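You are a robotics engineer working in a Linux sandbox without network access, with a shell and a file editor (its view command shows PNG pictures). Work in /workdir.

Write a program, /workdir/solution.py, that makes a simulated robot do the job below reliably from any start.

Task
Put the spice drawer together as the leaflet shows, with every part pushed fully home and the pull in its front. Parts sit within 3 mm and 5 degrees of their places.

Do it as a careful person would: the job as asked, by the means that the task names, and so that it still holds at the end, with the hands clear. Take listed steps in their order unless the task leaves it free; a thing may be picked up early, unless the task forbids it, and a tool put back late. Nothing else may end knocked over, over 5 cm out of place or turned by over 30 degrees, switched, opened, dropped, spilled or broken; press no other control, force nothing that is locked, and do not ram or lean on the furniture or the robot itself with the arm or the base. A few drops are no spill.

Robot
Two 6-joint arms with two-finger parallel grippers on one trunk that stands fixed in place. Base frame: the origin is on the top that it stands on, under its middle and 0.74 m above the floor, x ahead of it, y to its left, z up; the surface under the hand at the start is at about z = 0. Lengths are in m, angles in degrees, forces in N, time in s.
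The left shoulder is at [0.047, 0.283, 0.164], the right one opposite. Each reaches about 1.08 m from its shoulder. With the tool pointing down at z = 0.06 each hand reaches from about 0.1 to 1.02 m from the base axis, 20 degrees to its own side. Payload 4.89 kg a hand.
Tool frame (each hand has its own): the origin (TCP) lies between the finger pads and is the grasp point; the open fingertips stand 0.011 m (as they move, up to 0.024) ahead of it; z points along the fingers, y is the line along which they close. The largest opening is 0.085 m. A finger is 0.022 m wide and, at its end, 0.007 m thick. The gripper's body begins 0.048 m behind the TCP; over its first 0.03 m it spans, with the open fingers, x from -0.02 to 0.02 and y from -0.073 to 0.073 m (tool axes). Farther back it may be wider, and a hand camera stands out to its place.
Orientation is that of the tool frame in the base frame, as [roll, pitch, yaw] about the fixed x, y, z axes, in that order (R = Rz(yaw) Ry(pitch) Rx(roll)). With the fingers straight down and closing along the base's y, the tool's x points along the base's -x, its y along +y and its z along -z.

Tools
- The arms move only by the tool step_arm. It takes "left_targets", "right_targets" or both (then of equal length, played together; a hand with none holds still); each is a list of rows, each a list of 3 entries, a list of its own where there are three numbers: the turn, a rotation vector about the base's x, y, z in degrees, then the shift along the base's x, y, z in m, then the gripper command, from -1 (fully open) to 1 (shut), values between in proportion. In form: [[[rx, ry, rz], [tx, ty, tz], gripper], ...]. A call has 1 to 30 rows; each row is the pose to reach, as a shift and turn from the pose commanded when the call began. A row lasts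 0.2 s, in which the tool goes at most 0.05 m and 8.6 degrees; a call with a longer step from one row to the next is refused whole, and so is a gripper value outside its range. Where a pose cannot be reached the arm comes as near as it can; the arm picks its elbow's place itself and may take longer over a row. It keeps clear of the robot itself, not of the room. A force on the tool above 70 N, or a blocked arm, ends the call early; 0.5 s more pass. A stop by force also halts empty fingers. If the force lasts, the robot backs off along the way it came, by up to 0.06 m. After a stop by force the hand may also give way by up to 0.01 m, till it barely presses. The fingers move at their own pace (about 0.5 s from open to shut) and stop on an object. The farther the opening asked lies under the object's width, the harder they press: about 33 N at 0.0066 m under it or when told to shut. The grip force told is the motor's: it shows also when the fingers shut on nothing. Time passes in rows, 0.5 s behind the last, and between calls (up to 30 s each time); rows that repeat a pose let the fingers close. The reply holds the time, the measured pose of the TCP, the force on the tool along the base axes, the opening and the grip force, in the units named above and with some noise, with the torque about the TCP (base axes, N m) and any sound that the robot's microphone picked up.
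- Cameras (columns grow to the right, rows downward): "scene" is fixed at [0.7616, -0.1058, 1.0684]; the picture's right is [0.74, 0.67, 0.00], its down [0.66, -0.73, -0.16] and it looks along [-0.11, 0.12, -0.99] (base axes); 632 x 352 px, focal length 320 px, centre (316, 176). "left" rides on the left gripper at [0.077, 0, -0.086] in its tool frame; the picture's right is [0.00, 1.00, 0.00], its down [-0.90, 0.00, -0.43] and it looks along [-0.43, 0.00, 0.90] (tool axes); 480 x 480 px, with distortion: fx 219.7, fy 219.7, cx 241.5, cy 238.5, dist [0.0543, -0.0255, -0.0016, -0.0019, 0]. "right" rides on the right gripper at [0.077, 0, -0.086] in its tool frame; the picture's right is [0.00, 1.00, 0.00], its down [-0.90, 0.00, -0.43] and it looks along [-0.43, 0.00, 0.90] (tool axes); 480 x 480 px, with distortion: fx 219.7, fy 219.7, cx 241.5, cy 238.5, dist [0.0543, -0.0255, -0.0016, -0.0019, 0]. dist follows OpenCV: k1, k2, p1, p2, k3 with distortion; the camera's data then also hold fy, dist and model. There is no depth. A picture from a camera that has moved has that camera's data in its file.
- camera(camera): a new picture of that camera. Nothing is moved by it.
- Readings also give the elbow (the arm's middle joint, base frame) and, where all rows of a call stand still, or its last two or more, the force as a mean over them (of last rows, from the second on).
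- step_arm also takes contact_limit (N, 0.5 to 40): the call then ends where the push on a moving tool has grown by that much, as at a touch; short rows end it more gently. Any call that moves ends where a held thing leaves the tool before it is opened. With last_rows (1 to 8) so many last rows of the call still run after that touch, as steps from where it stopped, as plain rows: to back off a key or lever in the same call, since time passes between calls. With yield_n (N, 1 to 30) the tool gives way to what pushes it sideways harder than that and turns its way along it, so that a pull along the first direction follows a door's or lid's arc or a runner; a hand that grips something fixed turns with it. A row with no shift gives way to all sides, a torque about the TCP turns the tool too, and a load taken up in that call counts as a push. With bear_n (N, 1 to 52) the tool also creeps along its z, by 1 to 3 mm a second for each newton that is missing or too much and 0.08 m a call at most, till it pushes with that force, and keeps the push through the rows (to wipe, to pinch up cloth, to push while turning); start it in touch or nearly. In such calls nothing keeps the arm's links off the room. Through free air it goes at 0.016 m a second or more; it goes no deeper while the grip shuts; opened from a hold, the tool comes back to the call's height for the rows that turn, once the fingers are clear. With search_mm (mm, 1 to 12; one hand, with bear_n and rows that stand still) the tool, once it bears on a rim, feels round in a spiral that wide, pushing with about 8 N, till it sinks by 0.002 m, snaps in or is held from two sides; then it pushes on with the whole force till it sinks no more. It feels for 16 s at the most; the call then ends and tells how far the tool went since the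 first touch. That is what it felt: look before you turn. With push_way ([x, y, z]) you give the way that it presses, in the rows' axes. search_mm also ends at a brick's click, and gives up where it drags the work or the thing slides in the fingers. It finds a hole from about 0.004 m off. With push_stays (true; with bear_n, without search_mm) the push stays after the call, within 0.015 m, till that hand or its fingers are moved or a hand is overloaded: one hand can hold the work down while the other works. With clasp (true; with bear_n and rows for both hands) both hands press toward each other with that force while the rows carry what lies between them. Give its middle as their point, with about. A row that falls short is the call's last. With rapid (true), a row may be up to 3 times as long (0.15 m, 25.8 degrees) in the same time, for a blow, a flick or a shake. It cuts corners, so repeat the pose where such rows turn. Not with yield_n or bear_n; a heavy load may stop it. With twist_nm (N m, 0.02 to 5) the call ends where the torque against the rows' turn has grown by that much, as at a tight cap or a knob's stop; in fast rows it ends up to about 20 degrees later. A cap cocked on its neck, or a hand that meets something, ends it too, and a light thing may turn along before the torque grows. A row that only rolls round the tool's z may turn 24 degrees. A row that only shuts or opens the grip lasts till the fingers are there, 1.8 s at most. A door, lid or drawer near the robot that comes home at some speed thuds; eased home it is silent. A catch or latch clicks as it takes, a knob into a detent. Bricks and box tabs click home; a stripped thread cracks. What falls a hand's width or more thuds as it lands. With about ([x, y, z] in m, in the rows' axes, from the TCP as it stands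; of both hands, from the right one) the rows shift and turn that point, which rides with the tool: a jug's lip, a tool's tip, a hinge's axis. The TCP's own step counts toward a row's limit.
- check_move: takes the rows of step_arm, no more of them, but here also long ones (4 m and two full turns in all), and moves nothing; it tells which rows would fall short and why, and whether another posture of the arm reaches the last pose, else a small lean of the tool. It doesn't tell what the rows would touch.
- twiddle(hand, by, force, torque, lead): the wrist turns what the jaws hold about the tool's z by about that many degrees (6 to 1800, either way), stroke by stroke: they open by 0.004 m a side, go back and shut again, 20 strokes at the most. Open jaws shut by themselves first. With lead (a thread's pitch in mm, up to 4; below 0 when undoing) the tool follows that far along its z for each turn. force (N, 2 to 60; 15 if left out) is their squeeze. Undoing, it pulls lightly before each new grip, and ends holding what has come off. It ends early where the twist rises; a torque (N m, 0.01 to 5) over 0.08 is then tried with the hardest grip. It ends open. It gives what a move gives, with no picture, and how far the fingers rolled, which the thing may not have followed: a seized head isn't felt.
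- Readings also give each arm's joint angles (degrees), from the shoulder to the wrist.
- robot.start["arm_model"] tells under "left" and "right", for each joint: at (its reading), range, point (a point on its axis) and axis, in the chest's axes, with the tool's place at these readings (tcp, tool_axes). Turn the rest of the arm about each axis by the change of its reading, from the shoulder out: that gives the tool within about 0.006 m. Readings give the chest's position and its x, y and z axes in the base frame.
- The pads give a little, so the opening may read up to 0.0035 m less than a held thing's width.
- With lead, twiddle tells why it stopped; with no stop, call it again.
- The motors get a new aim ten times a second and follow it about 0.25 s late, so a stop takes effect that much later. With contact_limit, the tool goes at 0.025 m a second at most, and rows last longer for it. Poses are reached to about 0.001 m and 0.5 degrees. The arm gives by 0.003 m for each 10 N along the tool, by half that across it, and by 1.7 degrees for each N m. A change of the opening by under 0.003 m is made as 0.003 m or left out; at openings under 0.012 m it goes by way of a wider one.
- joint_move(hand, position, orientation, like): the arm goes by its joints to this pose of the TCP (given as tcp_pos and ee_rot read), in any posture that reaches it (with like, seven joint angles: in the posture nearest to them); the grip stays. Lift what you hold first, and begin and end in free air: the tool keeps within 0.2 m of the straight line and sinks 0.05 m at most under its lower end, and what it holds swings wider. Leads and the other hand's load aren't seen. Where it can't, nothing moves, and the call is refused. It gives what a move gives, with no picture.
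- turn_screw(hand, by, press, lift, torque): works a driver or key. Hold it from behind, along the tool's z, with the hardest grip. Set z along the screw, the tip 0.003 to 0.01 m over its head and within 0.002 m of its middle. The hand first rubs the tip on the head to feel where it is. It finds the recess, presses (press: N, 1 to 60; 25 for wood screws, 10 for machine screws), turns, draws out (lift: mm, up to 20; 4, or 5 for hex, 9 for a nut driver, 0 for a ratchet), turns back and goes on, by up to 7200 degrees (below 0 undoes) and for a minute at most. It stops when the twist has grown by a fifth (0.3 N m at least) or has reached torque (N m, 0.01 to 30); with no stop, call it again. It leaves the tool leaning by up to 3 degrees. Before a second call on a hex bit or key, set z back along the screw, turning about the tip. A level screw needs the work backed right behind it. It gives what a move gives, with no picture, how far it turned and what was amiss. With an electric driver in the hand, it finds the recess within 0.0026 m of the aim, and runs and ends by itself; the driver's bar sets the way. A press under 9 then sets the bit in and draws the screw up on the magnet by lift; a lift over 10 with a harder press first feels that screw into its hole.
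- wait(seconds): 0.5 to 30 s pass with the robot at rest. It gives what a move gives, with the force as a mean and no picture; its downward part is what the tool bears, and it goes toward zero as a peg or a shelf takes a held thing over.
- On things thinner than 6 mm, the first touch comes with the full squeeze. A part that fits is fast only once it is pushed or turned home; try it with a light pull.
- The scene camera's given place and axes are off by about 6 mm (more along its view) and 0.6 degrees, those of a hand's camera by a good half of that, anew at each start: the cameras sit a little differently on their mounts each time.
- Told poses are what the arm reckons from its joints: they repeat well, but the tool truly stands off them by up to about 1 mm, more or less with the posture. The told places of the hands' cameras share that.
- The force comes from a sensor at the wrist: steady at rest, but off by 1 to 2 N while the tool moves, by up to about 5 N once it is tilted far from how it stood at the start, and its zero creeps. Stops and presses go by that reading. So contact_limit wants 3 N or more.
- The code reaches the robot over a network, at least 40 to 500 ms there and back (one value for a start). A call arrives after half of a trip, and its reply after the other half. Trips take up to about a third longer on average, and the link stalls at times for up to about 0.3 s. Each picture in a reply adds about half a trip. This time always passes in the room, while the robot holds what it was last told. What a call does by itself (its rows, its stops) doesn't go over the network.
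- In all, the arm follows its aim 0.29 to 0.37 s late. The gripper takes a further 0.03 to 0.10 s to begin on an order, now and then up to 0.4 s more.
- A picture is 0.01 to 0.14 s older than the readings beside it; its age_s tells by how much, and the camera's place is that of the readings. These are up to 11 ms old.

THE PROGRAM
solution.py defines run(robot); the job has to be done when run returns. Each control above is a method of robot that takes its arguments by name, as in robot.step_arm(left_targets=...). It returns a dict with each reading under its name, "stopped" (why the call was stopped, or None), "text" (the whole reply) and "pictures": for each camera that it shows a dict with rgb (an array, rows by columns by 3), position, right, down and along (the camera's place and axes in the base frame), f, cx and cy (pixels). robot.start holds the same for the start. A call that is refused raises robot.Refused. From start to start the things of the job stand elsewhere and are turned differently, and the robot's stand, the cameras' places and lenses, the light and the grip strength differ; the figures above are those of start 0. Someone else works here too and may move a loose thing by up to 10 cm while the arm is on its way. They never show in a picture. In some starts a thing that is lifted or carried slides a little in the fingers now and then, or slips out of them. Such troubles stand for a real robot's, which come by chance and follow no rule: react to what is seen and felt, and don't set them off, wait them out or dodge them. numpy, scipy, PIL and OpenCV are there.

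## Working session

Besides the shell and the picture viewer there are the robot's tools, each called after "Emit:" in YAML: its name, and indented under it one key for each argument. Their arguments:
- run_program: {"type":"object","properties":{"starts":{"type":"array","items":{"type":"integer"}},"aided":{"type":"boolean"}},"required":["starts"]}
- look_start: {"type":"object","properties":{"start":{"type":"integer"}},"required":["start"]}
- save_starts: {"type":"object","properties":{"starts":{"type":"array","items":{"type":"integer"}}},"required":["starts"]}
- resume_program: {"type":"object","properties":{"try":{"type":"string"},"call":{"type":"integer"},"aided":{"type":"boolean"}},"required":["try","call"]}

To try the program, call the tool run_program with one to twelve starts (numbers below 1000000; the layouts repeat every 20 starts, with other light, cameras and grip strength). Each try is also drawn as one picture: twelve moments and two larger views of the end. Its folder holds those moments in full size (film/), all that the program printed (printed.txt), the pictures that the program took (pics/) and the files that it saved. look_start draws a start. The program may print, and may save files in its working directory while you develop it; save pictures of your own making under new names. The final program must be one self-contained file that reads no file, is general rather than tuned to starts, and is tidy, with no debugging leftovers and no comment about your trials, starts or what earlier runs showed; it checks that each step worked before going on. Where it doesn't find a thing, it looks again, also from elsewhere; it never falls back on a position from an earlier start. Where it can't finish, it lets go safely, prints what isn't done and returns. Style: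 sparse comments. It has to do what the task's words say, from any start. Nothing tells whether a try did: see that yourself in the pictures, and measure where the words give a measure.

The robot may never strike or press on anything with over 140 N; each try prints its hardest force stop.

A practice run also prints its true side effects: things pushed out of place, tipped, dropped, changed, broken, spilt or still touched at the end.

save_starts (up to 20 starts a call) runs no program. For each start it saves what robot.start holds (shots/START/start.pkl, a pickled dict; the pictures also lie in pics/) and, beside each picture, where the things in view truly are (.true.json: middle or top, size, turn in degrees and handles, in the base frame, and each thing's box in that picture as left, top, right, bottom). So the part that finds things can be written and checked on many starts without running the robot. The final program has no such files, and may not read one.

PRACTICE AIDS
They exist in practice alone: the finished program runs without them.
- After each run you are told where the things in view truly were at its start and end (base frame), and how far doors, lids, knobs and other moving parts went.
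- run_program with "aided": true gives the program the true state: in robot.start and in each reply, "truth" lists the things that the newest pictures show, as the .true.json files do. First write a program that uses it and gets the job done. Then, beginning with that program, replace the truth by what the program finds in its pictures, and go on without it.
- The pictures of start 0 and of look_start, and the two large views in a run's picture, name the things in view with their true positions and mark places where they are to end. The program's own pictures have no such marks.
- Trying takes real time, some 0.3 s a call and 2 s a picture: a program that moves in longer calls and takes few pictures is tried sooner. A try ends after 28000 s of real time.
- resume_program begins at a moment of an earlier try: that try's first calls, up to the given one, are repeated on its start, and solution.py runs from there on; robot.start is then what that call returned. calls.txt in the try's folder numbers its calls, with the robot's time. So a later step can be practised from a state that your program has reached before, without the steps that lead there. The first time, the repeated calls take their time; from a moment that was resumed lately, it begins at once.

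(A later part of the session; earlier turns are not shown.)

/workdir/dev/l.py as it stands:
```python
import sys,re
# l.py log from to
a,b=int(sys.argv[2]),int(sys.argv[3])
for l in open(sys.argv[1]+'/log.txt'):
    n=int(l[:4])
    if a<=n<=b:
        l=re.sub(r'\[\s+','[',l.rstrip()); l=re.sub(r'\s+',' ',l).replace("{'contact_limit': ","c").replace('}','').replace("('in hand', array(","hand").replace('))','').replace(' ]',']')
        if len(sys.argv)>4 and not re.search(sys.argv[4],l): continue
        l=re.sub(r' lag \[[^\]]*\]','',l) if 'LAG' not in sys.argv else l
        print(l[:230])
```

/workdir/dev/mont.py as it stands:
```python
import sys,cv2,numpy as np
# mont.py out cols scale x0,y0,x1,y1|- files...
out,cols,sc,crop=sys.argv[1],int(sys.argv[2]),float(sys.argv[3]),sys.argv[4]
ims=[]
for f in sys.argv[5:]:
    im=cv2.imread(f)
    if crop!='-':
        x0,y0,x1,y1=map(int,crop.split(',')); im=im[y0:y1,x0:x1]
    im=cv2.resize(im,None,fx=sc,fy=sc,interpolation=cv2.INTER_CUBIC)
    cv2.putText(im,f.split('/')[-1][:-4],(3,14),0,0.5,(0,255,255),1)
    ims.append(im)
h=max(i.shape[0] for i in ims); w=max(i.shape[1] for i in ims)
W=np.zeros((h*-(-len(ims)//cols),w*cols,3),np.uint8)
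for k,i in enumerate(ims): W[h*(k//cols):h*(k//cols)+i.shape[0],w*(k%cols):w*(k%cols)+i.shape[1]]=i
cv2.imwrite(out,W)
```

Emit:
run_program:
  starts: [180,181,182,184,185,186,187,189,191,192,195,197]
  aided: true

```text
start 180: the program ran to its end; ended at 931 s after 384 calls; force stops 0; side effects: none; picture: runs/061_start180/film.png
truly, at the start (base frame, m): left drawer side middle [0.521, -0.115, 0.035], turned 90.0 degrees; right drawer side middle [0.521, 0.205, 0.035], turned 90.0 degrees; cedar bottom slat middle [0.455, -0.255, 0.021], turned 93.0 degrees; cedar bottom slat middle [0.54, -0.255, 0.021], turned 88.0 degrees; cedar bottom slat middle [0.625, -0.255, 0.021], turned 92.0 degrees; ash drawer back middle [0.44, 0.335, 0.035], turned 90.0 degrees; long cherry divider middle [0.5, 0.345, 0.027], turned 90.0 degrees; short cherry divider middle [0.56, 0.335, 0.027], turned 90.0 degrees; turned beech pull middle [0.649, 0.301, 0.022], turned 90.0 degrees; walnut drawer front middle [0.614, 0.045, 0.038], turned 90.0 degrees; spice drawer kit board middle [0.55, 0.045, 0.011], turned 90.0 degrees; spice drawer leaflet middle [0.231, 0.133, 0.133], turned 81.0 degrees
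truly, at the end (base frame, m): left drawer side middle [0.526, -0.012, 0.035], turned 90.0 degrees; right drawer side middle [0.526, 0.103, 0.035], turned 90.0 degrees; cedar bottom slat middle [0.485, 0.046, 0.017], turned 90.0 degrees; cedar bottom slat middle [0.581, 0.045, 0.017], turned 90.0 degrees; cedar bottom slat middle [0.533, 0.045, 0.017], turned 90.0 degrees; ash drawer back middle [0.455, 0.046, 0.035], turned 90.0 degrees; long cherry divider middle [0.532, 0.046, 0.038], turned 0.0 degrees; short cherry divider middle [0.532, 0.046, 0.038], turned -90.0 degrees; turned beech pull middle [0.631, 0.046, 0.04], turned -95.0 degrees
  31    90 TROUBLE the right side slipped out of the fingers
 202   477 TROUBLE the back slipped out of the fingers
 322   753 TROUBLE the pull slipped out of the fingers
done [0.4  0.17]

start 181: the program ran to its end; ended at 1122 s after 495 calls; force stops 0; side effects: none; picture: runs/061_start181/film.png
truly, at the start (base frame, m): left drawer side middle [0.521, -0.115, 0.035], turned 90.0 degrees; right drawer side middle [0.521, 0.205, 0.035], turned 90.0 degrees; cedar bottom slat middle [0.455, -0.255, 0.021], turned 93.0 degrees; cedar bottom slat middle [0.54, -0.255, 0.021], turned 88.0 degrees; cedar bottom slat middle [0.625, -0.255, 0.021], turned 92.0 degrees; ash drawer back middle [0.44, 0.335, 0.035], turned 90.0 degrees; long cherry divider middle [0.5, 0.345, 0.027], turned 90.0 degrees; short cherry divider middle [0.56, 0.335, 0.027], turned 90.0 degrees; turned beech pull middle [0.649, 0.301, 0.022], turned 90.0 degrees; walnut drawer front middle [0.614, 0.045, 0.038], turned 90.0 degrees; spice drawer kit board middle [0.55, 0.045, 0.011], turned 90.0 degrees
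truly, at the end (base frame, m): left drawer side middle [0.527, -0.014, 0.035], turned 91.0 degrees; right drawer side middle [0.527, 0.101, 0.035], turned 90.0 degrees; cedar bottom slat middle [0.486, 0.043, 0.017], turned 90.0 degrees; cedar bottom slat middle [0.582, 0.044, 0.017], turned 90.0 degrees; cedar bottom slat middle [0.534, 0.043, 0.017], turned 90.0 degrees; ash drawer back middle [0.456, 0.043, 0.035], turned 90.0 degrees; long cherry divider middle [0.534, 0.044, 0.038], turned -179.0 degrees; short cherry divider middle [0.533, 0.044, 0.038], turned -90.0 degrees; turned beech pull middle [0.632, 0.044, 0.041], turned 92.0 degrees
 114   247 TROUBLE the second slat slipped out of the fingers
 169   366 TROUBLE the second slat is not home
 200   465 TROUBLE the fingers did not close on the second slat
 299   680 TROUBLE the back slipped out of the fingers
 362   843 TROUBLE the long divider slipped out of the fingers
done [-0.06  0.52]

start 182: the program ran to its end; ended at 871 s after 362 calls; force stops 0; side effects: none; picture: runs/061_start182/film.png
truly, at the start (base frame, m): left drawer side middle [0.521, -0.165, 0.035], turned 90.0 degrees; right drawer side middle [0.521, 0.155, 0.035], turned 90.0 degrees; cedar bottom slat middle [0.455, -0.305, 0.021], turned 93.0 degrees; cedar bottom slat middle [0.54, -0.305, 0.021], turned 88.0 degrees; cedar bottom slat middle [0.625, -0.305, 0.021], turned 92.0 degrees; ash drawer back middle [0.44, 0.285, 0.035], turned 90.0 degrees; long cherry divider middle [0.5, 0.295, 0.027], turned 90.0 degrees; short cherry divider middle [0.56, 0.285, 0.027], turned 90.0 degrees; turned beech pull middle [0.649, 0.251, 0.022], turned 90.0 degrees; walnut drawer front middle [0.614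, -0.005, 0.038], turned 90.0 degrees; spice drawer kit board middle [0.55, -0.005, 0.011], turned 90.0 degrees
truly, at the end (base frame, m): left drawer side middle [0.529, -0.064, 0.035], turned 91.0 degrees; right drawer side middle [0.526, 0.05, 0.035], turned 91.0 degrees; cedar bottom slat middle [0.534, -0.007, 0.017], turned -89.0 degrees; cedar bottom slat middle [0.582, -0.006, 0.017], turned -89.0 degrees; cedar bottom slat middle [0.486, -0.008, 0.017], turned -89.0 degrees; ash drawer back middle [0.457, -0.008, 0.035], turned 91.0 degrees; long cherry divider middle [0.534, -0.007, 0.038], turned 1.0 degrees; short cherry divider middle [0.534, -0.007, 0.038], turned -89.0 degrees; turned beech pull middle [0.633, -0.005, 0.04], turned 92.0 degrees
  31    94 TROUBLE the right side slipped out of the fingers
  53   180 TROUBLE the right side lay so that it could not be taken
done [-0.33  0.91]

start 184: the program ran to its end; ended at 856 s after 362 calls; force stops 1, the hardest at 70 N; side effects: none; picture: runs/061_start184/film.png
truly, at the start (base frame, m): left drawer side middle [0.521, -0.215, 0.035], turned 90.0 degrees; right drawer side middle [0.521, 0.105, 0.035], turned 90.0 degrees; cedar bottom slat middle [0.455, -0.355, 0.021], turned 93.0 degrees; cedar bottom slat middle [0.54, -0.355, 0.021], turned 88.0 degrees; cedar bottom slat middle [0.625, -0.355, 0.021], turned 92.0 degrees; ash drawer back middle [0.44, 0.235, 0.035], turned 90.0 degrees; long cherry divider middle [0.5, 0.245, 0.027], turned 90.0 degrees; short cherry divider middle [0.56, 0.235, 0.027], turned 90.0 degrees; turned beech pull middle [0.649, 0.201, 0.022], turned 90.0 degrees; walnut drawer front middle [0.614, -0.055, 0.038], turned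 90.0 degrees; spice drawer kit board middle [0.55, -0.055, 0.011], turned 90.0 degrees; spice drawer leaflet middle [0.204, 0.025, 0.133], turned 93.0 degrees
truly, at the end (base frame, m): left drawer side middle [0.525, -0.112, 0.035], turned 91.0 degrees; right drawer side middle [0.525, 0.003, 0.035], turned 90.0 degrees; cedar bottom slat middle [0.484, -0.055, 0.017], turned -90.0 degrees; cedar bottom slat middle [0.58, -0.054, 0.017], turned -90.0 degrees; cedar bottom slat middle [0.532, -0.055, 0.017], turned -90.0 degrees; ash drawer back middle [0.454, -0.054, 0.035], turned 90.0 degrees; long cherry divider middle [0.531, -0.054, 0.038], turned -180.0 degrees; short cherry divider middle [0.531, -0.054, 0.038], turned 90.0 degrees; turned beech pull middle [0.63, -0.054, 0.04], turned 91.0 degrees
 184   422 TROUBLE the long divider slipped out of the fingers
 214   522 TROUBLE the fingers did not close on the long divider
done [-0.04  0.97]

start 185: the program ran to its end; ended at 1607 s after 559 calls; force stops 0; side effects: none; picture: runs/061_start185/film.png
truly, at the start (base frame, m): left drawer side middle [0.471, -0.215, 0.035], turned 90.0 degrees; right drawer side middle [0.471, 0.105, 0.035], turned 90.0 degrees; cedar bottom slat middle [0.405, -0.355, 0.021], turned 93.0 degrees; cedar bottom slat middle [0.49, -0.355, 0.021], turned 88.0 degrees; cedar bottom slat middle [0.575, -0.355, 0.021], turned 92.0 degrees; ash drawer back middle [0.39, 0.235, 0.035], turned 90.0 degrees; long cherry divider middle [0.45, 0.245, 0.027], turned 90.0 degrees; short cherry divider middle [0.51, 0.235, 0.027], turned 90.0 degrees; turned beech pull middle [0.599, 0.201, 0.022], turned 90.0 degrees; walnut drawer front middle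 [0.564, -0.055, 0.038], turned 90.0 degrees; spice drawer kit board middle [0.5, -0.055, 0.011], turned 90.0 degrees; spice drawer leaflet middle [0.188, 0.008, 0.133], turned 87.0 degrees
truly, at the end (base frame, m): left drawer side middle [0.484, -0.11, 0.035], turned 89.0 degrees; right drawer side middle [0.486, 0.005, 0.035], turned 89.0 degrees; cedar bottom slat middle [0.539, -0.054, 0.017], turned -91.0 degrees; cedar bottom slat middle [0.491, -0.053, 0.017], turned -91.0 degrees; cedar bottom slat middle [0.443, -0.052, 0.017], turned -91.0 degrees; ash drawer back middle [0.444, 0.171, 0.031], turned 93.0 degrees; long cherry divider middle [0.456, 0.245, 0.027], turned 90.0 degrees; short cherry divider middle [0.51, 0.235, 0.027], turned 90.0 degrees; turned beech pull middle [0.599, 0.201, 0.022], turned 94.0 degrees
  31    89 TROUBLE the right side slipped out of the fingers
  61   176 TROUBLE the right side slipped out of the fingers
  94   269 TROUBLE the right side has slid in the fingers
 174   421 TROUBLE the first slat slipped out of the fingers
 317   730 TROUBLE the back slipped out of the fingers
 343   821 TROUBLE the back is no longer where it was
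 369   912 TROUBLE the back is no longer where it was
 423  1088 TROUBLE the back can't be found
 449  1209 TROUBLE the back is no longer where it was
 503  1385 TROUBLE the back can't be found
 529  1505 TROUBLE the back is no longer where it was
 555  1600 TROUBLE the back lay so that it could not be taken

start 186: the program ran to its end; ended at 809 s after 345 calls; force stops 0; side effects: none; picture: runs/061_start186/film.png
truly, at the start (base frame, m): left drawer side middle [0.52, -0.137, 0.035], turned 135.0 degrees; right drawer side middle [0.294, 0.089, 0.035], turned 135.0 degrees; cedar bottom slat middle [0.573, -0.283, 0.021], turned 138.0 degrees; cedar bottom slat middle [0.633, -0.223, 0.021], turned 133.0 degrees; cedar bottom slat middle [0.693, -0.163, 0.021], turned 137.0 degrees; ash drawer back middle [0.145, 0.124, 0.035], turned 135.0 degrees; long cherry divider middle [0.18, 0.173, 0.027], turned 135.0 degrees; short cherry divider middle [0.23, 0.209, 0.027], turned 135.0 degrees; turned beech pull middle [0.317, 0.248, 0.022], turned 135.0 degrees; spice drawer leaflet middle [0.207, -0.239, 0.133], turned 126.0 degrees; walnut drawer front middle [0.473, 0.042, 0.038], turned 135.0 degrees
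truly, at the end (base frame, m): left drawer side middle [0.453, -0.058, 0.035], turned 133.0 degrees; right drawer side middle [0.375, 0.026, 0.035], turned 133.0 degrees; cedar bottom slat middle [0.454, 0.022, 0.017], turned -47.0 degrees; cedar bottom slat middle [0.419, -0.011, 0.017], turned -47.0 degrees; cedar bottom slat middle [0.384, -0.044, 0.017], turned 133.0 degrees; ash drawer back middle [0.362, -0.065, 0.035], turned 133.0 degrees; long cherry divider middle [0.418, -0.012, 0.038], turned -137.0 degrees; short cherry divider middle [0.418, -0.011, 0.038], turned -47.0 degrees; turned beech pull middle [0.49, 0.056, 0.04], turned 134.0 degrees
 114   267 TROUBLE the second slat slipped out of the fingers
 230   530 TROUBLE the long divider slipped out of the fingers
done [-0.74  0.62]

start 187: the program ran to its end; ended at 1010 s after 394 calls; force stops 0; side effects: none; picture: runs/061_start187/film.png
truly, at the start (base frame, m): left drawer side middle [0.521, -0.115, 0.035], turned 90.0 degrees; right drawer side middle [0.521, 0.205, 0.035], turned 90.0 degrees; cedar bottom slat middle [0.455, -0.255, 0.021], turned 93.0 degrees; cedar bottom slat middle [0.54, -0.255, 0.021], turned 88.0 degrees; cedar bottom slat middle [0.625, -0.255, 0.021], turned 92.0 degrees; ash drawer back middle [0.44, 0.335, 0.035], turned 90.0 degrees; long cherry divider middle [0.5, 0.345, 0.027], turned 90.0 degrees; short cherry divider middle [0.56, 0.335, 0.027], turned 90.0 degrees; turned beech pull middle [0.649, 0.301, 0.022], turned 90.0 degrees; walnut drawer front middle [0.614, 0.045, 0.038], turned 90.0 degrees; spice drawer kit board middle [0.55, 0.045, 0.011], turned 90.0 degrees; spice drawer leaflet middle [0.235, 0.114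, 0.133], turned 85.0 degrees
truly, at the end (base frame, m): left drawer side middle [0.534, -0.013, 0.035], turned 91.0 degrees; right drawer side middle [0.533, 0.101, 0.035], turned 91.0 degrees; cedar bottom slat middle [0.54, 0.044, 0.017], turned 91.0 degrees; cedar bottom slat middle [0.588, 0.045, 0.017], turned 91.0 degrees; cedar bottom slat middle [0.492, 0.044, 0.017], turned 91.0 degrees; ash drawer back middle [0.463, 0.043, 0.035], turned 91.0 degrees; long cherry divider middle [0.54, 0.044, 0.038], turned 1.0 degrees; short cherry divider middle [0.54, 0.044, 0.038], turned -89.0 degrees; turned beech pull middle [0.639, 0.046, 0.04], turned 91.0 degrees
  63   166 TROUBLE the left side slipped out of the fingers
 201   534 TROUBLE the third slat slipped out of the fingers
done [-0.25  1.1 ]

start 189: the program ran to its end; ended at 866 s after 380 calls; force stops 0; side effects: none; picture: runs/061_start189/film.png
truly, at the start (base frame, m): left drawer side middle [0.521, -0.115, 0.035], turned 90.0 degrees; right drawer side middle [0.521, 0.205, 0.035], turned 90.0 degrees; cedar bottom slat middle [0.455, -0.255, 0.021], turned 93.0 degrees; cedar bottom slat middle [0.54, -0.255, 0.021], turned 88.0 degrees; cedar bottom slat middle [0.625, -0.255, 0.021], turned 92.0 degrees; ash drawer back middle [0.44, 0.335, 0.035], turned 90.0 degrees; long cherry divider middle [0.5, 0.345, 0.027], turned 90.0 degrees; short cherry divider middle [0.56, 0.335, 0.027], turned 90.0 degrees; turned beech pull middle [0.649, 0.301, 0.022], turned 90.0 degrees; walnut drawer front middle [0.614, 0.045, 0.038], turned 90.0 degrees; spice drawer kit board middle [0.55, 0.045, 0.011], turned 90.0 degrees; spice drawer leaflet middle [0.217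, 0.072, 0.133], turned 79.0 degrees
truly, at the end (base frame, m): left drawer side middle [0.525, -0.009, 0.035], turned 90.0 degrees; right drawer side middle [0.526, 0.105, 0.035], turned 90.0 degrees; cedar bottom slat middle [0.484, 0.049, 0.017], turned 90.0 degrees; cedar bottom slat middle [0.58, 0.048, 0.017], turned 90.0 degrees; cedar bottom slat middle [0.532, 0.049, 0.017], turned 90.0 degrees; ash drawer back middle [0.455, 0.049, 0.035], turned 90.0 degrees; long cherry divider middle [0.532, 0.049, 0.038], turned 180.0 degrees; short cherry divider middle [0.532, 0.049, 0.038], turned 89.0 degrees; turned beech pull middle [0.631, 0.048, 0.04], turned 90.0 degrees
 190   437 TROUBLE the long divider slipped out of the fingers
 272   623 TROUBLE the short divider has slid in the fingers
done [-0.06  0.34]

start 191: the program ran to its end; ended at 1402 s after 551 calls; force stops 0; side effects: none; picture: runs/061_start191/film.png
truly, at the start (base frame, m): left drawer side middle [0.521, -0.215, 0.035], turned 90.0 degrees; right drawer side middle [0.521, 0.105, 0.035], turned 90.0 degrees; cedar bottom slat middle [0.455, -0.355, 0.021], turned 93.0 degrees; cedar bottom slat middle [0.54, -0.355, 0.021], turned 88.0 degrees; cedar bottom slat middle [0.625, -0.355, 0.021], turned 92.0 degrees; ash drawer back middle [0.44, 0.235, 0.035], turned 90.0 degrees; long cherry divider middle [0.5, 0.245, 0.027], turned 90.0 degrees; short cherry divider middle [0.56, 0.235, 0.027], turned 90.0 degrees; turned beech pull middle [0.649, 0.201, 0.022], turned 90.0 degrees; walnut drawer front middle [0.614, -0.055, 0.038], turned 90.0 degrees; spice drawer kit board middle [0.55, -0.055, 0.011], turned 90.0 degrees; spice drawer leaflet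 middle [0.219, -0.03, 0.133], turned 84.0 degrees
truly, at the end (base frame, m): left drawer side middle [0.531, -0.114, 0.035], turned 92.0 degrees; right drawer side middle [0.527, 0.001, 0.035], turned 92.0 degrees; cedar bottom slat middle [0.536, -0.056, 0.017], turned 92.0 degrees; cedar bottom slat middle [0.584, -0.055, 0.017], turned -88.0 degrees; cedar bottom slat middle [0.488, -0.057, 0.017], turned 92.0 degrees; ash drawer back middle [0.458, -0.058, 0.035], turned 92.0 degrees; long cherry divider middle [0.535, -0.056, 0.038], turned -179.0 degrees; short cherry divider middle [0.535, -0.056, 0.038], turned -88.0 degrees; turned beech pull middle [0.634, -0.053, 0.04], turned 92.0 degrees
  31    96 TROUBLE the right side slipped out of the fingers
 143   379 TROUBLE the second slat slipped out of the fingers
 231   594 TROUBLE the third slat slipped out of the fingers
 311   781 TROUBLE the long divider slipped out of the fingers
 345   887 TROUBLE the long divider has slid in the fingers
 349   899 TROUBLE the long divider slipped out of the fingers
 405  1046 TROUBLE the short divider slipped out of the fingers
 439  1151 TROUBLE the short divider has slid in the fingers
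done [0.26 0.51]

start 192: the program ran to its end; ended at 766 s after 331 calls; force stops 0; side effects: none; picture: runs/061_start192/film.png
truly, at the start (base frame, m): left drawer side middle [0.471, -0.115, 0.035], turned 90.0 degrees; right drawer side middle [0.471, 0.205, 0.035], turned 90.0 degrees; cedar bottom slat middle [0.405, -0.255, 0.021], turned 93.0 degrees; cedar bottom slat middle [0.49, -0.255, 0.021], turned 88.0 degrees; cedar bottom slat middle [0.575, -0.255, 0.021], turned 92.0 degrees; ash drawer back middle [0.39, 0.335, 0.035], turned 90.0 degrees; long cherry divider middle [0.45, 0.345, 0.027], turned 90.0 degrees; short cherry divider middle [0.51, 0.335, 0.027], turned 90.0 degrees; turned beech pull middle [0.599, 0.301, 0.022], turned 90.0 degrees; spice drawer leaflet middle [0.182, 0.109, 0.133], turned 96.0 degrees; spice drawer kit board middle [0.5, 0.045, 0.011], turned 90.0 degrees; walnut drawer front middle [0.564, 0.045, 0.038], turned 90.0 degrees
truly, at the end (base frame, m): left drawer side middle [0.477, -0.014, 0.035], turned 91.0 degrees; right drawer side middle [0.477, 0.1, 0.035], turned 90.0 degrees; cedar bottom slat middle [0.484, 0.043, 0.017], turned 90.0 degrees; cedar bottom slat middle [0.532, 0.043, 0.017], turned 90.0 degrees; cedar bottom slat middle [0.436, 0.042, 0.017], turned 90.0 degrees; ash drawer back middle [0.406, 0.042, 0.035], turned 90.0 degrees; long cherry divider middle [0.483, 0.042, 0.038], turned 1.0 degrees; short cherry divider middle [0.483, 0.043, 0.038], turned 90.0 degrees; turned beech pull middle [0.582, 0.044, 0.041], turned 91.0 degrees
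  52   137 TROUBLE the left side slipped out of the fingers
done [-0.47  0.51]

start 195: the program ran to its end; ended at 1239 s after 487 calls; force stops 0; side effects: none; picture: runs/061_start195/film.png
truly, at the start (base frame, m): left drawer side middle [0.521, -0.115, 0.035], turned 90.0 degrees; right drawer side middle [0.521, 0.205, 0.035], turned 90.0 degrees; cedar bottom slat middle [0.455, -0.255, 0.021], turned 93.0 degrees; cedar bottom slat middle [0.54, -0.255, 0.021], turned 88.0 degrees; cedar bottom slat middle [0.625, -0.255, 0.021], turned 92.0 degrees; ash drawer back middle [0.44, 0.335, 0.035], turned 90.0 degrees; long cherry divider middle [0.5, 0.345, 0.027], turned 90.0 degrees; short cherry divider middle [0.56, 0.335, 0.027], turned 90.0 degrees; turned beech pull middle [0.649, 0.301, 0.022], turned 90.0 degrees; walnut drawer front middle [0.614, 0.045, 0.038], turned 90.0 degrees; spice drawer kit board middle [0.55, 0.045, 0.011], turned 90.0 degrees
truly, at the end (base frame, m): left drawer side middle [0.522, -0.015, 0.035], turned 94.0 degrees; right drawer side middle [0.515, 0.099, 0.035], turned 94.0 degrees; cedar bottom slat middle [0.477, 0.039, 0.017], turned 94.0 degrees; cedar bottom slat middle [0.573, 0.046, 0.017], turned 94.0 degrees; cedar bottom slat middle [0.525, 0.042, 0.017], turned 94.0 degrees; ash drawer back middle [0.448, 0.037, 0.035], turned 94.0 degrees; long cherry divider middle [0.525, 0.042, 0.038], turned -176.0 degrees; short cherry divider middle [0.525, 0.042, 0.038], turned -86.0 degrees; turned beech pull middle [0.623, 0.049, 0.04], turned 94.0 degrees
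  31   101 TROUBLE the right side slipped out of the fingers
 111   315 TROUBLE the first slat slipped out of the fingers
 216   582 TROUBLE the second slat slipped out of the fingers
 329   864 TROUBLE the long divider slipped out of the fingers
done [-0.02  0.67]

start 197: the program ran to its end; ended at 2434 s after 804 calls; force stops 0; side effects: none; picture: runs/061_start197/film.png
truly, at the start (base frame, m): left drawer side middle [0.521, -0.065, 0.035], turned 90.0 degrees; right drawer side middle [0.521, 0.255, 0.035], turned 90.0 degrees; cedar bottom slat middle [0.455, -0.205, 0.021], turned 93.0 degrees; cedar bottom slat middle [0.54, -0.205, 0.021], turned 88.0 degrees; cedar bottom slat middle [0.625, -0.205, 0.021], turned 92.0 degrees; ash drawer back middle [0.44, 0.385, 0.035], turned 90.0 degrees; long cherry divider middle [0.5, 0.395, 0.027], turned 90.0 degrees; short cherry divider middle [0.56, 0.385, 0.027], turned 90.0 degrees; turned beech pull middle [0.649, 0.351, 0.022], turned 90.0 degrees; walnut drawer front middle [0.614, 0.095, 0.038], turned 90.0 degrees; spice drawer kit board middle [0.55, 0.095, 0.011], turned 90.0 degrees; spice drawer leaflet middle [0.227, 0.141, 0.133], turned 83.0 degrees
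truly, at the end (base frame, m): left drawer side middle [0.527, 0.039, 0.035], turned 89.0 degrees; right drawer side middle [0.529, 0.154, 0.035], turned 89.0 degrees; cedar bottom slat middle [0.487, 0.097, 0.017], turned 89.0 degrees; cedar bottom slat middle [0.583, 0.095, 0.017], turned 89.0 degrees; cedar bottom slat middle [0.535, 0.096, 0.017], turned 89.0 degrees; ash drawer back middle [0.457, 0.098, 0.035], turned -91.0 degrees; long cherry divider middle [0.533, 0.097, 0.059], turned 178.0 degrees; short cherry divider middle [0.559, 0.385, 0.027], turned 90.0 degrees; turned beech pull middle [0.648, 0.352, 0.022], turned 95.0 degrees
 164   448 TROUBLE the back slipped out of the fingers
 190   552 TROUBLE the back is no longer where it was
 322   930 TROUBLE the long divider lay so that it could not be taken
 357  1050 TROUBLE the fingers did not close on the long divider
 386  1138 TROUBLE the fingers met something beside the long divider
 473  1361 TROUBLE the long divider has slid in the fingers
 623  1675 TROUBLE the long divider is not home
 682  1891 TROUBLE the long divider can't be found
 736  2128 TROUBLE the long divider can't be found
 802  2428 TROUBLE the fingers did not close on the long divider
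```

```bash
cd /workdir; python3 dev/l.py runs/061_start197 160 260 "FORCED|TROUBLE|search|CHOOSE|look|TRUE|back " | cut -c1-170 | head -60; echo; python3 dev/l.py runs/061_start184 205 218 | cut -c1-200
```

```text
 163 442 TRUE ash drawer back [439. 385. 51.] yaw 90.0 tilt 0
 163 444 FORCED DROP back row 5 12 roll -1 [446.38 277.75 150. -127.7 -126.86 -0.]
 164 444 TRUE ash drawer back [505. 293. 37.] yaw 61.0 tilt 95
 164 444 TRUE long cherry divider [507. 395. 27.] yaw 90.0 tilt 32
 164 448 TROUBLE the back slipped out of the fingers
 164 448 INSTALL back 1
 182 496 search long divider 0.50 [-189.15 -96.88 62.75 66.58 -3.75 160.56] mid [373.3 -1.99 75.19]
 182 496 search back 0.61 [194.01 140.1 67.63 -1.05 -78.27 0.05] mid [719.02 236.22 72.57]
 187 541 look 39 front 0.92/419 | right side 0.87/646 | left side 0.89/656 | first slat 0.00/0 | second slat 0.99/72 | third slat 0.99/69
 187 541 CHOOSE back left [14.95 -42.7 25.8 -69.28 -69.28 69.28] 51.6 24 True strain 5
 190 552 look 40 back 0.17/207
 190 552 back [179.83 124.95 67.65 1.26 -78.26 2.76]
 190 552 TROUBLE the back is no longer where it was
 190 552 INSTALL back 2
 208 602 search long divider 0.48 [-188.88 -100.55 63.06 66.54 -3.99 160.46] mid [373.55 -5.72 75.5]
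 208 602 search back 0.89 [-22.4 186.02 35.54 -101.73 3.97 101.14] mid [505.11 293.94 37.76]
 213 648 look 49 front 0.93/419 | right side 0.88/646 | left side 0.88/656 | first slat 0.00/0 | second slat 0.99/72 | third slat 0.99/69
 213 648 CHOOSE back left [-14.95 -42.7 25.8 69.28 69.28 69.28] 51.6 24 True strain 0
 216 659 look 50 back 0.99/162
 216 659 back [-21.71 186.29 35.78 -101.91 4.15 101.15]
 220 666 TRUE ash drawer back [504. 293. 53.] yaw 61.0 tilt 96
 222 668 TRUE ash drawer back [534. -72. 189.] yaw -120.0 tilt 135
 226 683 look 51 back 0.90/293
 226 683 back hand[-0.22, 0.19, 0.98, -0.21, 0.5 , -0.01]
 232 699 TRUE ash drawer back [458. 98. 118.] yaw -91.0 tilt 180
 235 707 look 52 front 0.95/420 | right side 0.90/534 | left side 0.86/501 | first slat 0.99/35 | second slat 0.89/86 | third slat 0.99/34 | back 0.75/184
 235 707 back hand[0.88, 0.01, 2.05, 0.14, -1.8 , 0.22]
 236 707 TRUE ash drawer back [458. 98. 90.] yaw -90.0 tilt 178
 242 719 look 53 front 0.96/350 | right side 0.93/510 | left side 0.92/421 | first slat 0.99/35 | second slat 0.95/87 | third slat 0.99/34 | back 0.86/204
 242 719 back hand[-0.92, -0. , 1.11, 0.13, -0.31, 0.27]

 205 505 r 19 at [573.7 -156.1 118.9] F [-1.6 1.4 1.1] M [-0.18 -0.16 -0.03] w 0.0
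 207 505 look 42 front 0.90/412 | right side 0.94/577 | left side 0.90/571 | first slat 0.97/59 | second slat 0.50/75 | third slat 0.97/53 | back 0.91/199
 207 505 front [68.55 -0.37 9.2 -0.03 0.02 0.18]
 207 505 right side [-0.48 -0.41 0.01 -0.15 -0.03 -0.26]
 207 505 left side [-0.3 0.12 0.02 0.02 -0. 0.24]
 207 505 first slat [-0.73 0.02 0. 0.02 -0. 0.07]
 207 505 second slat [-1.55 0.23 -0.01 0.02 -0. -0.03]
 207 505 third slat [-0.46 0.4 -0.02 0.02 -0. 0.08]
 207 505 back [0.2 0.02 -0.02 0.04 -0. 0.09]
 207 505 CHOOSE long divider left [24.91 63. 17.85 69.28 -69.28 -69.28] 35.7 24 True strain 0
 208 511 r 16 at [329.4 -239.8 639.9] F [0.2 0.1 -0.1] M [-0.01 0.01 0.] w 0.0
 209 515 l 18 at [523.6 113.3 90.3] F [0.3 -1.2 0.4] M [0.15 0.07 0.04] w 60.0
 210 515 look 43 long divider 0.91/201
 210 515 long divider [-21.43 233.33 10.98 -84.92 -11.15 -143.21]
 211 517 l 1 at [528.1 112.9 80.9] F [0.2 -0.5 1.] M [0.03 0.1 -0.01] w 60.0
 212 520 l 11 c6 at [548.6 118.8 42.1] F [-2.6 -0.1 5.1] M [0.07 0.24 -0.02] w 60.4
 213 520 TRUE long cherry divider [536. 181. 16.] yaw 107.0 tilt 83
 213 521 l 1 at [549.2 118.6 40.6] F [0.2 -0.4 0.7] M [0.05 0.07 0.01] w 0.0
 214 522 l 1 at [548.9 118.4 42.4] F [-0.5 -1.2 1.4] M [0.09 0.02 0.03] w 6.4 stops so far: 1, the hardest at 70 N stopped in row 1 (left hand): the force on the tool passed its limit at 70 N (the rea
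 214 522 TROUBLE the fingers did not close on the long divider
 214 522 SAVED s214
 214 522 INSTALL long divider 2
 215 523 l 4 at [491.6 102.7 150.2] F [0.5 -0.9 -0.2] M [0.13 0.05 0.] w 16.0 stops so far: 1, the hardest at 70 N
 217 528 l 16 at [329.7 239.8 640.] F [-0.3 -0.5 -0.4] M [0.07 -0.01 0.] w 16.0 stops so far: 1, the hardest at 70 N
 218 532 l 18 at [549.7 196.3 174.7] F [-0.5 -0.6 -0.2] M [0.07 -0.03 0.01] w 16.0 stops so far: 1, the hardest at 70 N
```

```bash
cd /workdir; python3 dev/l.py runs/061_start185 310 560 "FORCED|TROUBLE|search|CHOOSE|look|TRUE|SHOVE" | cut -c1-170 | head -50
```

```text
 312 721 look 69 back 0.99/184
 316 726 TRUE ash drawer back [390. 235. 51.] yaw 90.0 tilt 0
 316 727 FORCED DROP back row 5 12 roll -1 [398.62 126.38 150. -127.49 -127.07 -0.]
 317 727 TRUE ash drawer back [444. 171. 31.] yaw 93.0 tilt 40
 317 730 TROUBLE the back slipped out of the fingers
 335 769 search long divider 0.66 [-201.95 -1.17 26. 151.22 7.11 89.81] mid [314.3 -56.72 17.44]
 335 769 search back 0.58 [198.7 81.1 69.67 -3.85 -84.45 0.12] mid [673.67 26.68 72.22]
 340 812 look 78 front 0.90/419 | right side 0.89/644 | left side 0.89/644 | first slat 0.99/49 | second slat 0.00/0 | third slat 0.53/142
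 340 812 CHOOSE back right [14.95 -42.7 25.8 69.28 -69.28 -69.28] 51.6 24 True strain 0
 343 821 look 79 back 0.10/305
 343 821 TROUBLE the back is no longer where it was
 361 860 search back 0.63 [-181.05 -98.31 -7.95 -1.42 -67.98 3.44] mid [295.52 -153.83 1.68]
 366 903 look 88 front 0.91/418 | right side 0.89/643 | left side 0.89/640 | first slat 0.99/59 | second slat 0.00/0 | third slat 0.54/147
 366 903 CHOOSE back right [40.35 -42.7 25.8 69.28 -69.28 -69.28] 51.6 24 True strain 0
 369 912 look 89 back 0.36/205
 369 912 TROUBLE the back is no longer where it was
 387 951 search back 0.52 [153.13 130.41 57.43 -0.12 81.16 -0.12] mid [679.3 74.85 61.5]
 405 1020 search long divider 0.49 [11.38 -259.61 25.87 -9.55 -8.45 -89.64] mid [511.91 -311.47 43.4]
 405 1020 search back 0.49 [-32.1 14.17 24.83 -126.66 1.29 126.7] mid [442.68 -40.64 24.85]
 423 1088 search long divider 0.50 [-27.21 -260.15 24.49 -9.3 -8.76 -89.63] mid [473.22 -311.96 42.]
 423 1088 search back 0.46 [-32.15 14.12 24.83 -126.7 1.2 126.73] mid [442.63 -40.73 24.85]
 423 1088 TROUBLE the back can't be found
 441 1156 search long divider 0.72 [-196.77 -15.26 34.13 154.45 7.56 86.37] mid [318.99 -70.52 24.76]
 441 1156 search back 0.58 [195.84 140.15 70.69 -6.85 -82.04 0.58] mid [671.03 86.57 74.23]
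 446 1199 look 122 front 0.92/417 | right side 0.90/642 | left side 0.88/643 | first slat 0.99/62 | second slat 0.00/0 | third slat 0.55/142
 446 1199 CHOOSE back left [14.95 -42.7 25.8 -69.28 -69.28 69.28] 51.6 24 True strain 0
 449 1209 look 123 back 0.23/205
 449 1209 TROUBLE the back is no longer where it was
 467 1248 search back 0.53 [198.28 79.72 67.63 -3.76 -81.78 0.03] mid [673.39 25.33 71.38]
 485 1316 search back 0.45 [-220.66 -101.61 21.14 -10.2 105.37 -3.93] mid [304.61 -155.64 14.06]
 503 1385 search long divider 0.54 [-36.36 299.35 8.95 -0.01 0.02 -0.28] mid [464.49 243.99 26.82]
 503 1385 search back 0.49 [264.02 393.73 112.46 -52.26 -172.23 0.02] mid [764.92 338.08 86.8]
 503 1385 TROUBLE the back can't be found
 521 1453 search long divider 0.66 [-189.9 47.43 43.36 8.6 121.32 4.41] mid [325.91 -7.9 33.99]
 521 1453 search back 0.59 [143.45 -132.39 65.87 0.13 89.95 -0.14] mid [669.67 -188.02 65.98]
 526 1496 look 156 front 0.91/419 | right side 0.92/646 | left side 0.88/644 | first slat 0.99/58 | second slat 0.00/0 | third slat 0.58/134
 526 1496 CHOOSE back right [-14.95 -42.7 25.8 -69.28 69.28 -69.28] 51.6 24 True strain 0
 529 1505 look 157 back 0.29/198
 529 1505 TROUBLE the back is no longer where it was
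 547 1544 search back 0.56 [-178.63 2.16 62.32 -9.66 172.38 -16.78] mid [325.12 -57.85 37.14]
 552 1587 look 166 front 0.91/418 | right side 0.89/643 | left side 0.89/643 | first slat 0.99/73 | second slat 0.00/0 | third slat 0.53/147
 552 1587 SHOVE back
 555 1600 TROUBLE the back lay so that it could not be taken
 555 1600 TROUBLE the back lay so that it could not be taken
```

```bash
cd /workdir; cat dev/seekcases.py dev/t_seek.py dev/off.py; wc -l v/cases.txt; ls runs/061_start185/v07[0-7]*.pkl; python3 dev/mont.py v/m.png 3 1.0 - runs/061_start185/film/11*.png $(ls runs/061_start185/pics/*left.png | awk -F/ '{n=substr($NF,1,3)+0; if(n>420 && n<440) print}' | head -4)
```

```text
exec(open('/workdir/dev/off.py').read())
import re,os
NAMES={'right side':'right drawer side','left side':'left drawer side','front':'front','back':'back','long divider':'long','short divider':'short','pull':'pull'}
def seek_cases(pattern):
    """(run, call, part, view numbers, logged result)"""
    out=[]
    for r in sorted(glob.glob('/workdir/runs/'+pattern)):
        if not os.path.exists(r+'/log.txt'): continue
        vs=sorted(glob.glob(r+'/v[0-9]*.pkl')); clocks=None
        for l in open(r+'/log.txt'):
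            m=re.match(r'\s*(\d+)\s+(\d+) search (.*?) (\d\.\d\d) .*mid \[(.*)\]',l)
            if m and int(m.group(1))>26:
                if clocks is None: clocks=[(lambda d:(d[0]['state']['clock'],len(d[1])))(pickle.load(open(v,'rb'))) for v in vs]
                t=int(m.group(2)); last=max(i for i,c in enumerate(clocks) if c[0]<=t+0.6)
                first=last
                while first>0 and clocks[first-1][1]==1 and clocks[first][0]-clocks[first-1][0]<16 and last-first<7: first-=1
                out.append((r,int(m.group(1)),m.group(3),vs[first:last+1],float(m.group(4)),np.array(m.group(5).split(),float)))
    return out
def load_seek(case):
    j=load_view(case[3][-1]); views=[]
    for f in case[3]:
        d,pics=pickle.load(open(f,'rb')); j.rig.state=d['state']; name=list(pics)[0]
        views+=j.rig.views([a for a in j.arms if a.name==name][0],pictures=pics)
    return j,views,[p for p in j.parts if p.name==case[2]][0]
if __name__=='__main__':
    C=seek_cases('03[3-9]_*')+seek_cases('04*')+seek_cases('05*')
    pickle.dump(C,open('/workdir/dev/seekcases.pkl','wb'))
    for i,c in enumerate(C): print(i,c[0][14:],c[1],c[2],len(c[3]),c[4],c[5])
exec(open('/workdir/dev/seekcases.py').read().split("if __name__")[0])
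from multiprocessing import Pool
C=pickle.load(open('/workdir/dev/seekcases.pkl','rb'))
def learn(case,j):
    """tints as the survey would have learned them"""
    r=case[0]; vs=sorted(glob.glob(r+'/v[0-9]*.pkl')); ss=sorted(glob.glob(r+'/s[0-9]*.pkl'))
    if not ss or int(ss[0][-7:-4])>30:
        r=[q for q in sorted(glob.glob('/workdir/runs/*_'+r.split('_')[-1])) if glob.glob(q+'/s02*.pkl')][0]; vs=sorted(glob.glob(r+'/v[0-9]*.pkl')); ss=sorted(glob.glob(r+'/s[0-9]*.pkl'))
    k=blank_job(); d=pickle.load(open(ss[0],'rb')); set_state(k,d); views=[]
    for f in vs[:8]:
        e,pics=pickle.load(open(f,'rb'))
        if e['state']['clock']>d['state']['clock']+0.5: break
        k.rig.state=e['state']; views+=k.rig.views([a for a in k.arms if a.name==list(pics)[0]][0],pictures=pics)
    for p,q in zip(j.parts,k.parts): p.tint=np.median(tints(best_views(views,q.middle),q,[]),0)
def one(i):
    j,views,part=load_seek(C[i]); part.known=False; part.attach(None); learn(C[i],j)
    corners = apply(j.board.T, BOARD.corners)[:, :2]
    for p in j.loose:
        near = best_views(views, p.middle)
        if p.known and near:
            scan(near, [p], j.known, p, (6, 6, 0, 0, 0, 4), (3, 2), level_frame(p)); p.known = trial(near, p, j.known, RESTING) > 0.55
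    t=time.time()
    others = [o for o in j.known + [j.board] if o.parent is not part]
    s=j.hunt(views,part)
    near=best_views(views,part.middle); ims=[]
    out='%d %s %.2f (was %.2f) %s moved %.0f tilt %.0f alike %.2f %.0fs'%(i,part.name,s,C[i][4],part.middle.round(),norm(part.middle-C[i][5]),np.degrees(np.arccos(part.T[2,2])),(norm(tints(near,part,others)-part.tint)<0.2).mean(),time.time()-t)
    for v in near:
        overlay(v,j.known+[part],'/tmp/ov%d'%i,3); im=cv2.imread('/tmp/ov%d.jpg'%i); c=(3*v.pixels(apply(inv(v.pose()),part.middle))).astype(int)
        im=cv2.copyMakeBorder(im,240,240,240,240,0); ims.append(im[c[1]:c[1]+480,c[0]:c[0]+480])
    cv2.imwrite('/workdir/v/seek%d.jpg'%i,np.hstack(ims)); return out
if __name__=='__main__':
    with Pool(2) as P:
        for o in P.imap(one,list(map(int,sys.argv[1:])) or range(len(C))): print(o,flush=True)
import glob,pickle,json,time,sys
for f in sorted(glob.glob('/workdir/src/*.py')): exec(compile(open(f).read(),f,'exec'))
exec(open('/workdir/dev/dbg.py').read())
def start_of(n): return pickle.load(open(f'/workdir/shots/{n}/start.pkl','rb'))
def truth_of(n):
    out={}
    for f in glob.glob(f'/workdir/shots/{n}/pics/*.true.json'):
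        for t in json.load(open(f))['things']: out[t['name']]=t
    return out
def load_view(path):
    d,pics=pickle.load(open(path,'rb')); j=blank_job(); set_state(j,d); j.rig.state=d['state']
    class R:
        def camera(s,camera): return {'pictures':pics}
    j.rig.robot=R(); j.pics=pics
    return j
202 v/cases.txt
runs/061_start185/v070.pkl
runs/061_start185/v071.pkl
runs/061_start185/v072.pkl
runs/061_start185/v073.pkl
runs/061_start185/v074.pkl
runs/061_start185/v075.pkl
runs/061_start185/v076.pkl
runs/061_start185/v077.pkl
```

View /workdir/v/m.png

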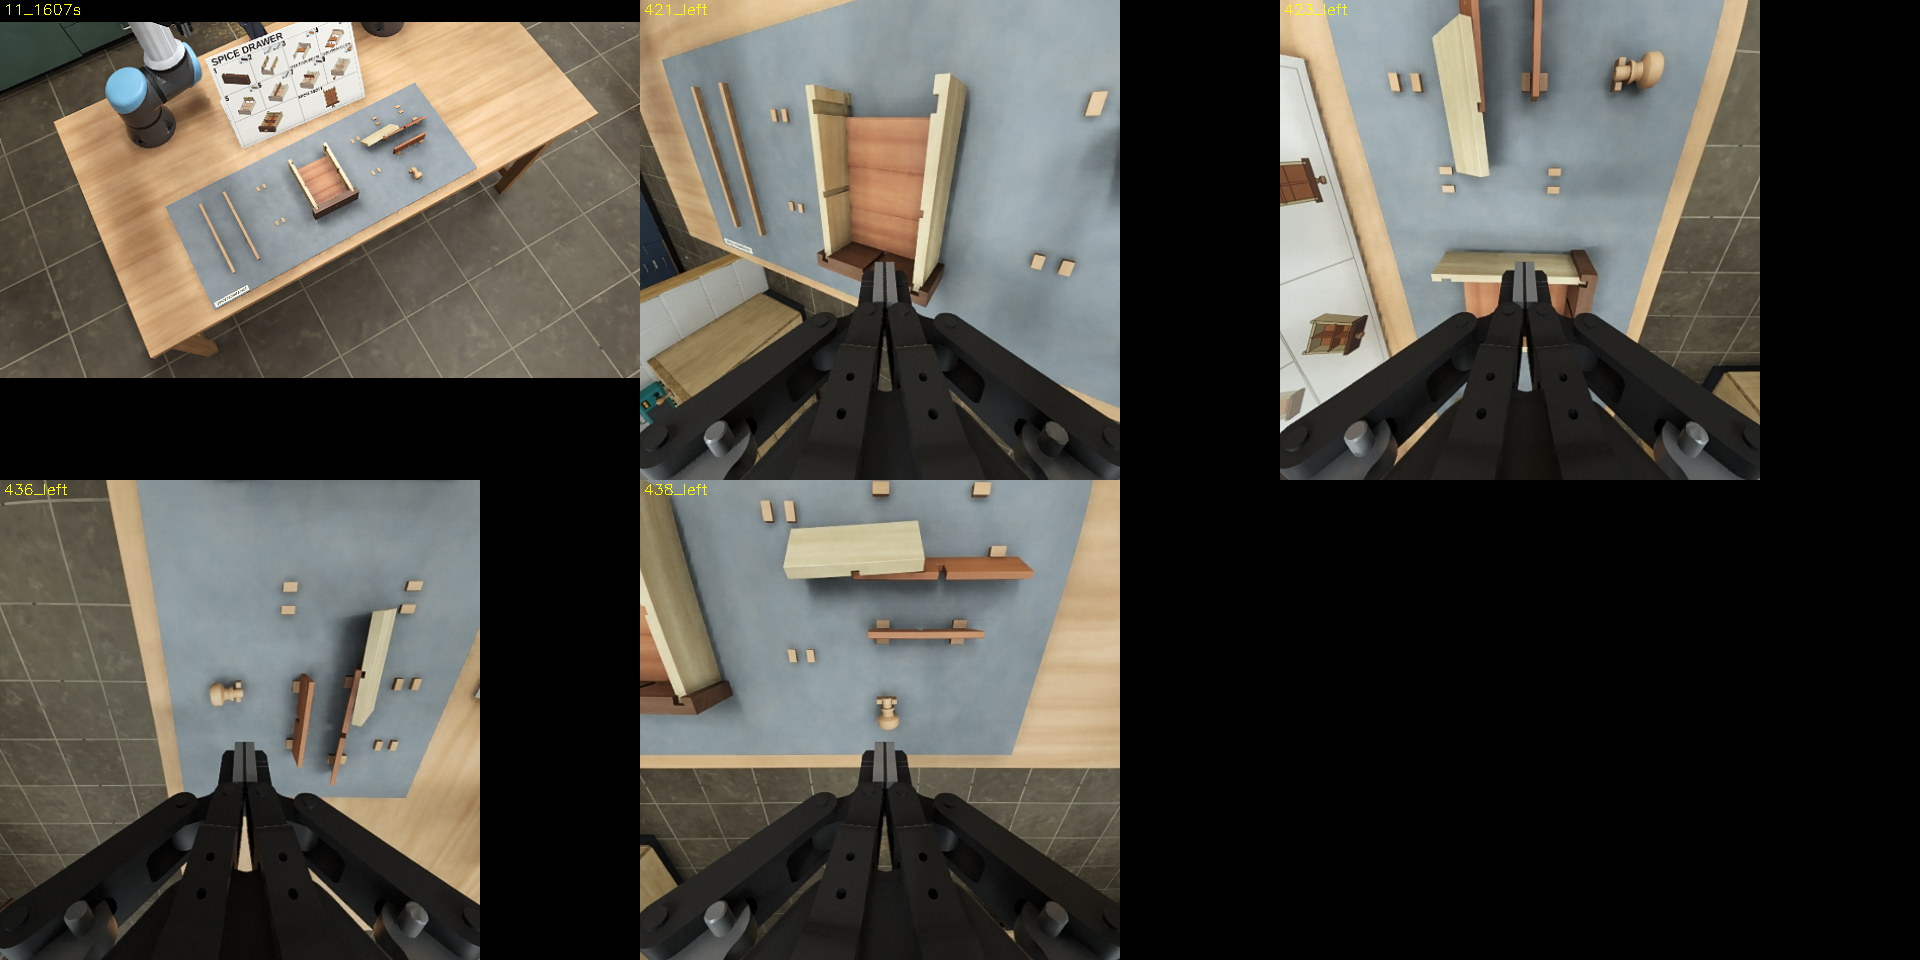

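```bash
cd /workdir; sed -i "s/+seek_cases('05\*')/+seek_cases('05*')+seek_cases('06*')/" dev/seekcases.py; python3 dev/seekcases.py > v/cases.txt; tail -n +203 v/cases.txt | cut -c1-100
```

```text
202 056_start174 53 right side 8 0.9 [524.24 204.9   34.98]
203 056_start174 121 left side 8 0.85 [512.15 -88.5   17.26]
204 056_start179 217 long divider 8 0.88 [482.84 130.37  17.12]
205 056_start179 253 long divider 8 0.89 [483.35 138.49  18.02]
206 061_start180 49 right side 8 0.81 [523.74 133.65  14.2 ]
207 061_start180 220 back 8 0.66 [384.19 311.23  14.1 ]
208 061_start180 340 pull 8 0.77 [576.56 183.7   19.47]
209 061_start181 132 second slat 8 0.88 [581.47  47.64  21.83]
210 061_start181 188 second slat 8 0.78 [ 553.33 -156.19   12.07]
211 061_start181 218 second slat 8 0.81 [ 532.16 -156.82   11.81]
212 061_start181 317 back 8 0.83 [359.49 221.96   9.51]
213 061_start181 380 long divider 8 0.84 [475.5  345.09  15.4 ]
214 061_start182 49 right side 8 0.82 [525.76 199.56  14.16]
215 061_start182 73 right side 8 0.88 [583.6  197.76  14.1 ]
216 061_start184 202 long divider 8 0.85 [544.57 183.49  19.68]
217 061_start184 202 short divider 8 0.77 [566.83 235.91  26.46]
218 061_start184 236 long divider 8 0.83 [536.23 181.39  14.78]
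219 061_start185 53 right side 8 0.9 [475.78  82.73  34.89]
220 061_start185 83 right side 8 0.89 [483.18  83.34  34.9 ]
221 061_start185 192 first slat 8 0.84 [ 408.14 -351.03   21.32]
222 061_start185 335 long divider 8 0.66 [314.3  -56.72  17.44]
223 061_start185 335 back 8 0.58 [673.67  26.68  72.22]
224 061_start185 361 back 8 0.63 [ 295.52 -153.83    1.68]
225 061_start185 387 back 8 0.52 [679.3   74.85  61.5 ]
226 061_start185 405 long divider 8 0.49 [ 511.91 -311.47   43.4 ]
227 061_start185 405 back 8 0.49 [442.68 -40.64  24.85]
228 061_start185 423 long divider 8 0.5 [ 473.22 -311.96   42.  ]
229 061_start185 423 back 8 0.46 [442.63 -40.73  24.85]
230 061_start185 441 long divider 8 0.72 [318.99 -70.52  24.76]
231 061_start185 441 back 8 0.58 [671.03  86.57  74.23]
232 061_start185 467 back 8 0.53 [673.39  25.33  71.38]
233 061_start185 485 back 8 0.45 [ 304.61 -155.64   14.06]
234 061_start185 503 long divider 8 0.54 [464.49 243.99  26.82]
235 061_start185 503 back 8 0.49 [764.92 338.08  86.8 ]
236 061_start185 521 long divider 8 0.66 [325.91  -7.9   33.99]
237 061_start185 521 back 8 0.59 [ 669.67 -188.02   65.98]
238 061_start185 547 back 8 0.56 [325.12 -57.85  37.14]
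239 061_start186 132 second slat 8 0.82 [ 632.91 -222.82   22.81]
240 061_start186 248 long divider 8 0.87 [218.04 145.13  32.82]
241 061_start187 81 left side 8 0.79 [ 524.03 -161.12   15.58]
242 061_start187 219 third slat 8 0.82 [ 628.02 -256.47   20.67]
243 061_start189 208 long divider 8 0.85 [484.59 345.35  16.87]
244 061_start191 49 right side 8 0.78 [523.27  57.88  14.05]
245 061_start191 161 second slat 8 0.81 [ 454.16 -340.6    21.52]
246 061_start191 249 third slat 8 0.87 [ 597.43 -312.19   22.75]
247 061_start191 329 long divider 8 0.81 [505.27 220.75  27.02]
248 061_start191 371 long divider 8 0.9 [499.87 253.25  26.84]
249 061_start191 423 short divider 8 0.81 [552.62 152.95  26.88]
250 061_start192 70 left side 8 0.86 [ 477.54 -163.81   14.09]
251 061_start195 49 right side 8 0.81 [520.33 154.96  14.05]
252 061_start195 129 first slat 8 0.77 [ 487.03 -142.15   18.87]
253 061_start195 234 second slat 8 0.92 [ 553.6  -154.43   11.91]
254 061_start195 347 long divider 8 0.88 [475.   266.37  17.25]
255 061_start197 182 long divider 8 0.5 [373.3   -1.99  75.19]
256 061_start197 182 back 8 0.61 [719.02 236.22  72.57]
257 061_start197 208 long divider 8 0.48 [373.55  -5.72  75.5 ]
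258 061_start197 208 back 8 0.89 [505.11 293.94  37.76]
259 061_start197 313 long divider 8 0.89 [508.42 395.89  26.38]
260 061_start197 344 long divider 8 0.86 [490.36 401.56  26.44]
261 061_start197 408 long divider 8 0.91 [492.17 401.78  26.47]
262 061_start197 646 long divider 8 0.51 [530.02 132.99  63.96]
263 061_start197 664 long divider 8 0.47 [375.61  -0.76  75.11]
264 061_start197 682 long divider 8 0.47 [360.55 263.42   7.52]
265 061_start197 700 long divider 8 0.49 [358.99 264.4    2.91]
266 061_start197 718 long divider 8 0.49 [358.99 264.4    2.91]
267 061_start197 736 long divider 8 0.49 [ 548.05 -156.51   48.89]
268 061_start197 754 long divider 8 0.46 [374.7   -5.5   75.25]
269 061_start197 772 long divider 8 0.46 [374.7   -5.5   75.25]
270 061_start197 790 long divider 8 0.58 [ 555.14 -157.92   43.99]
```

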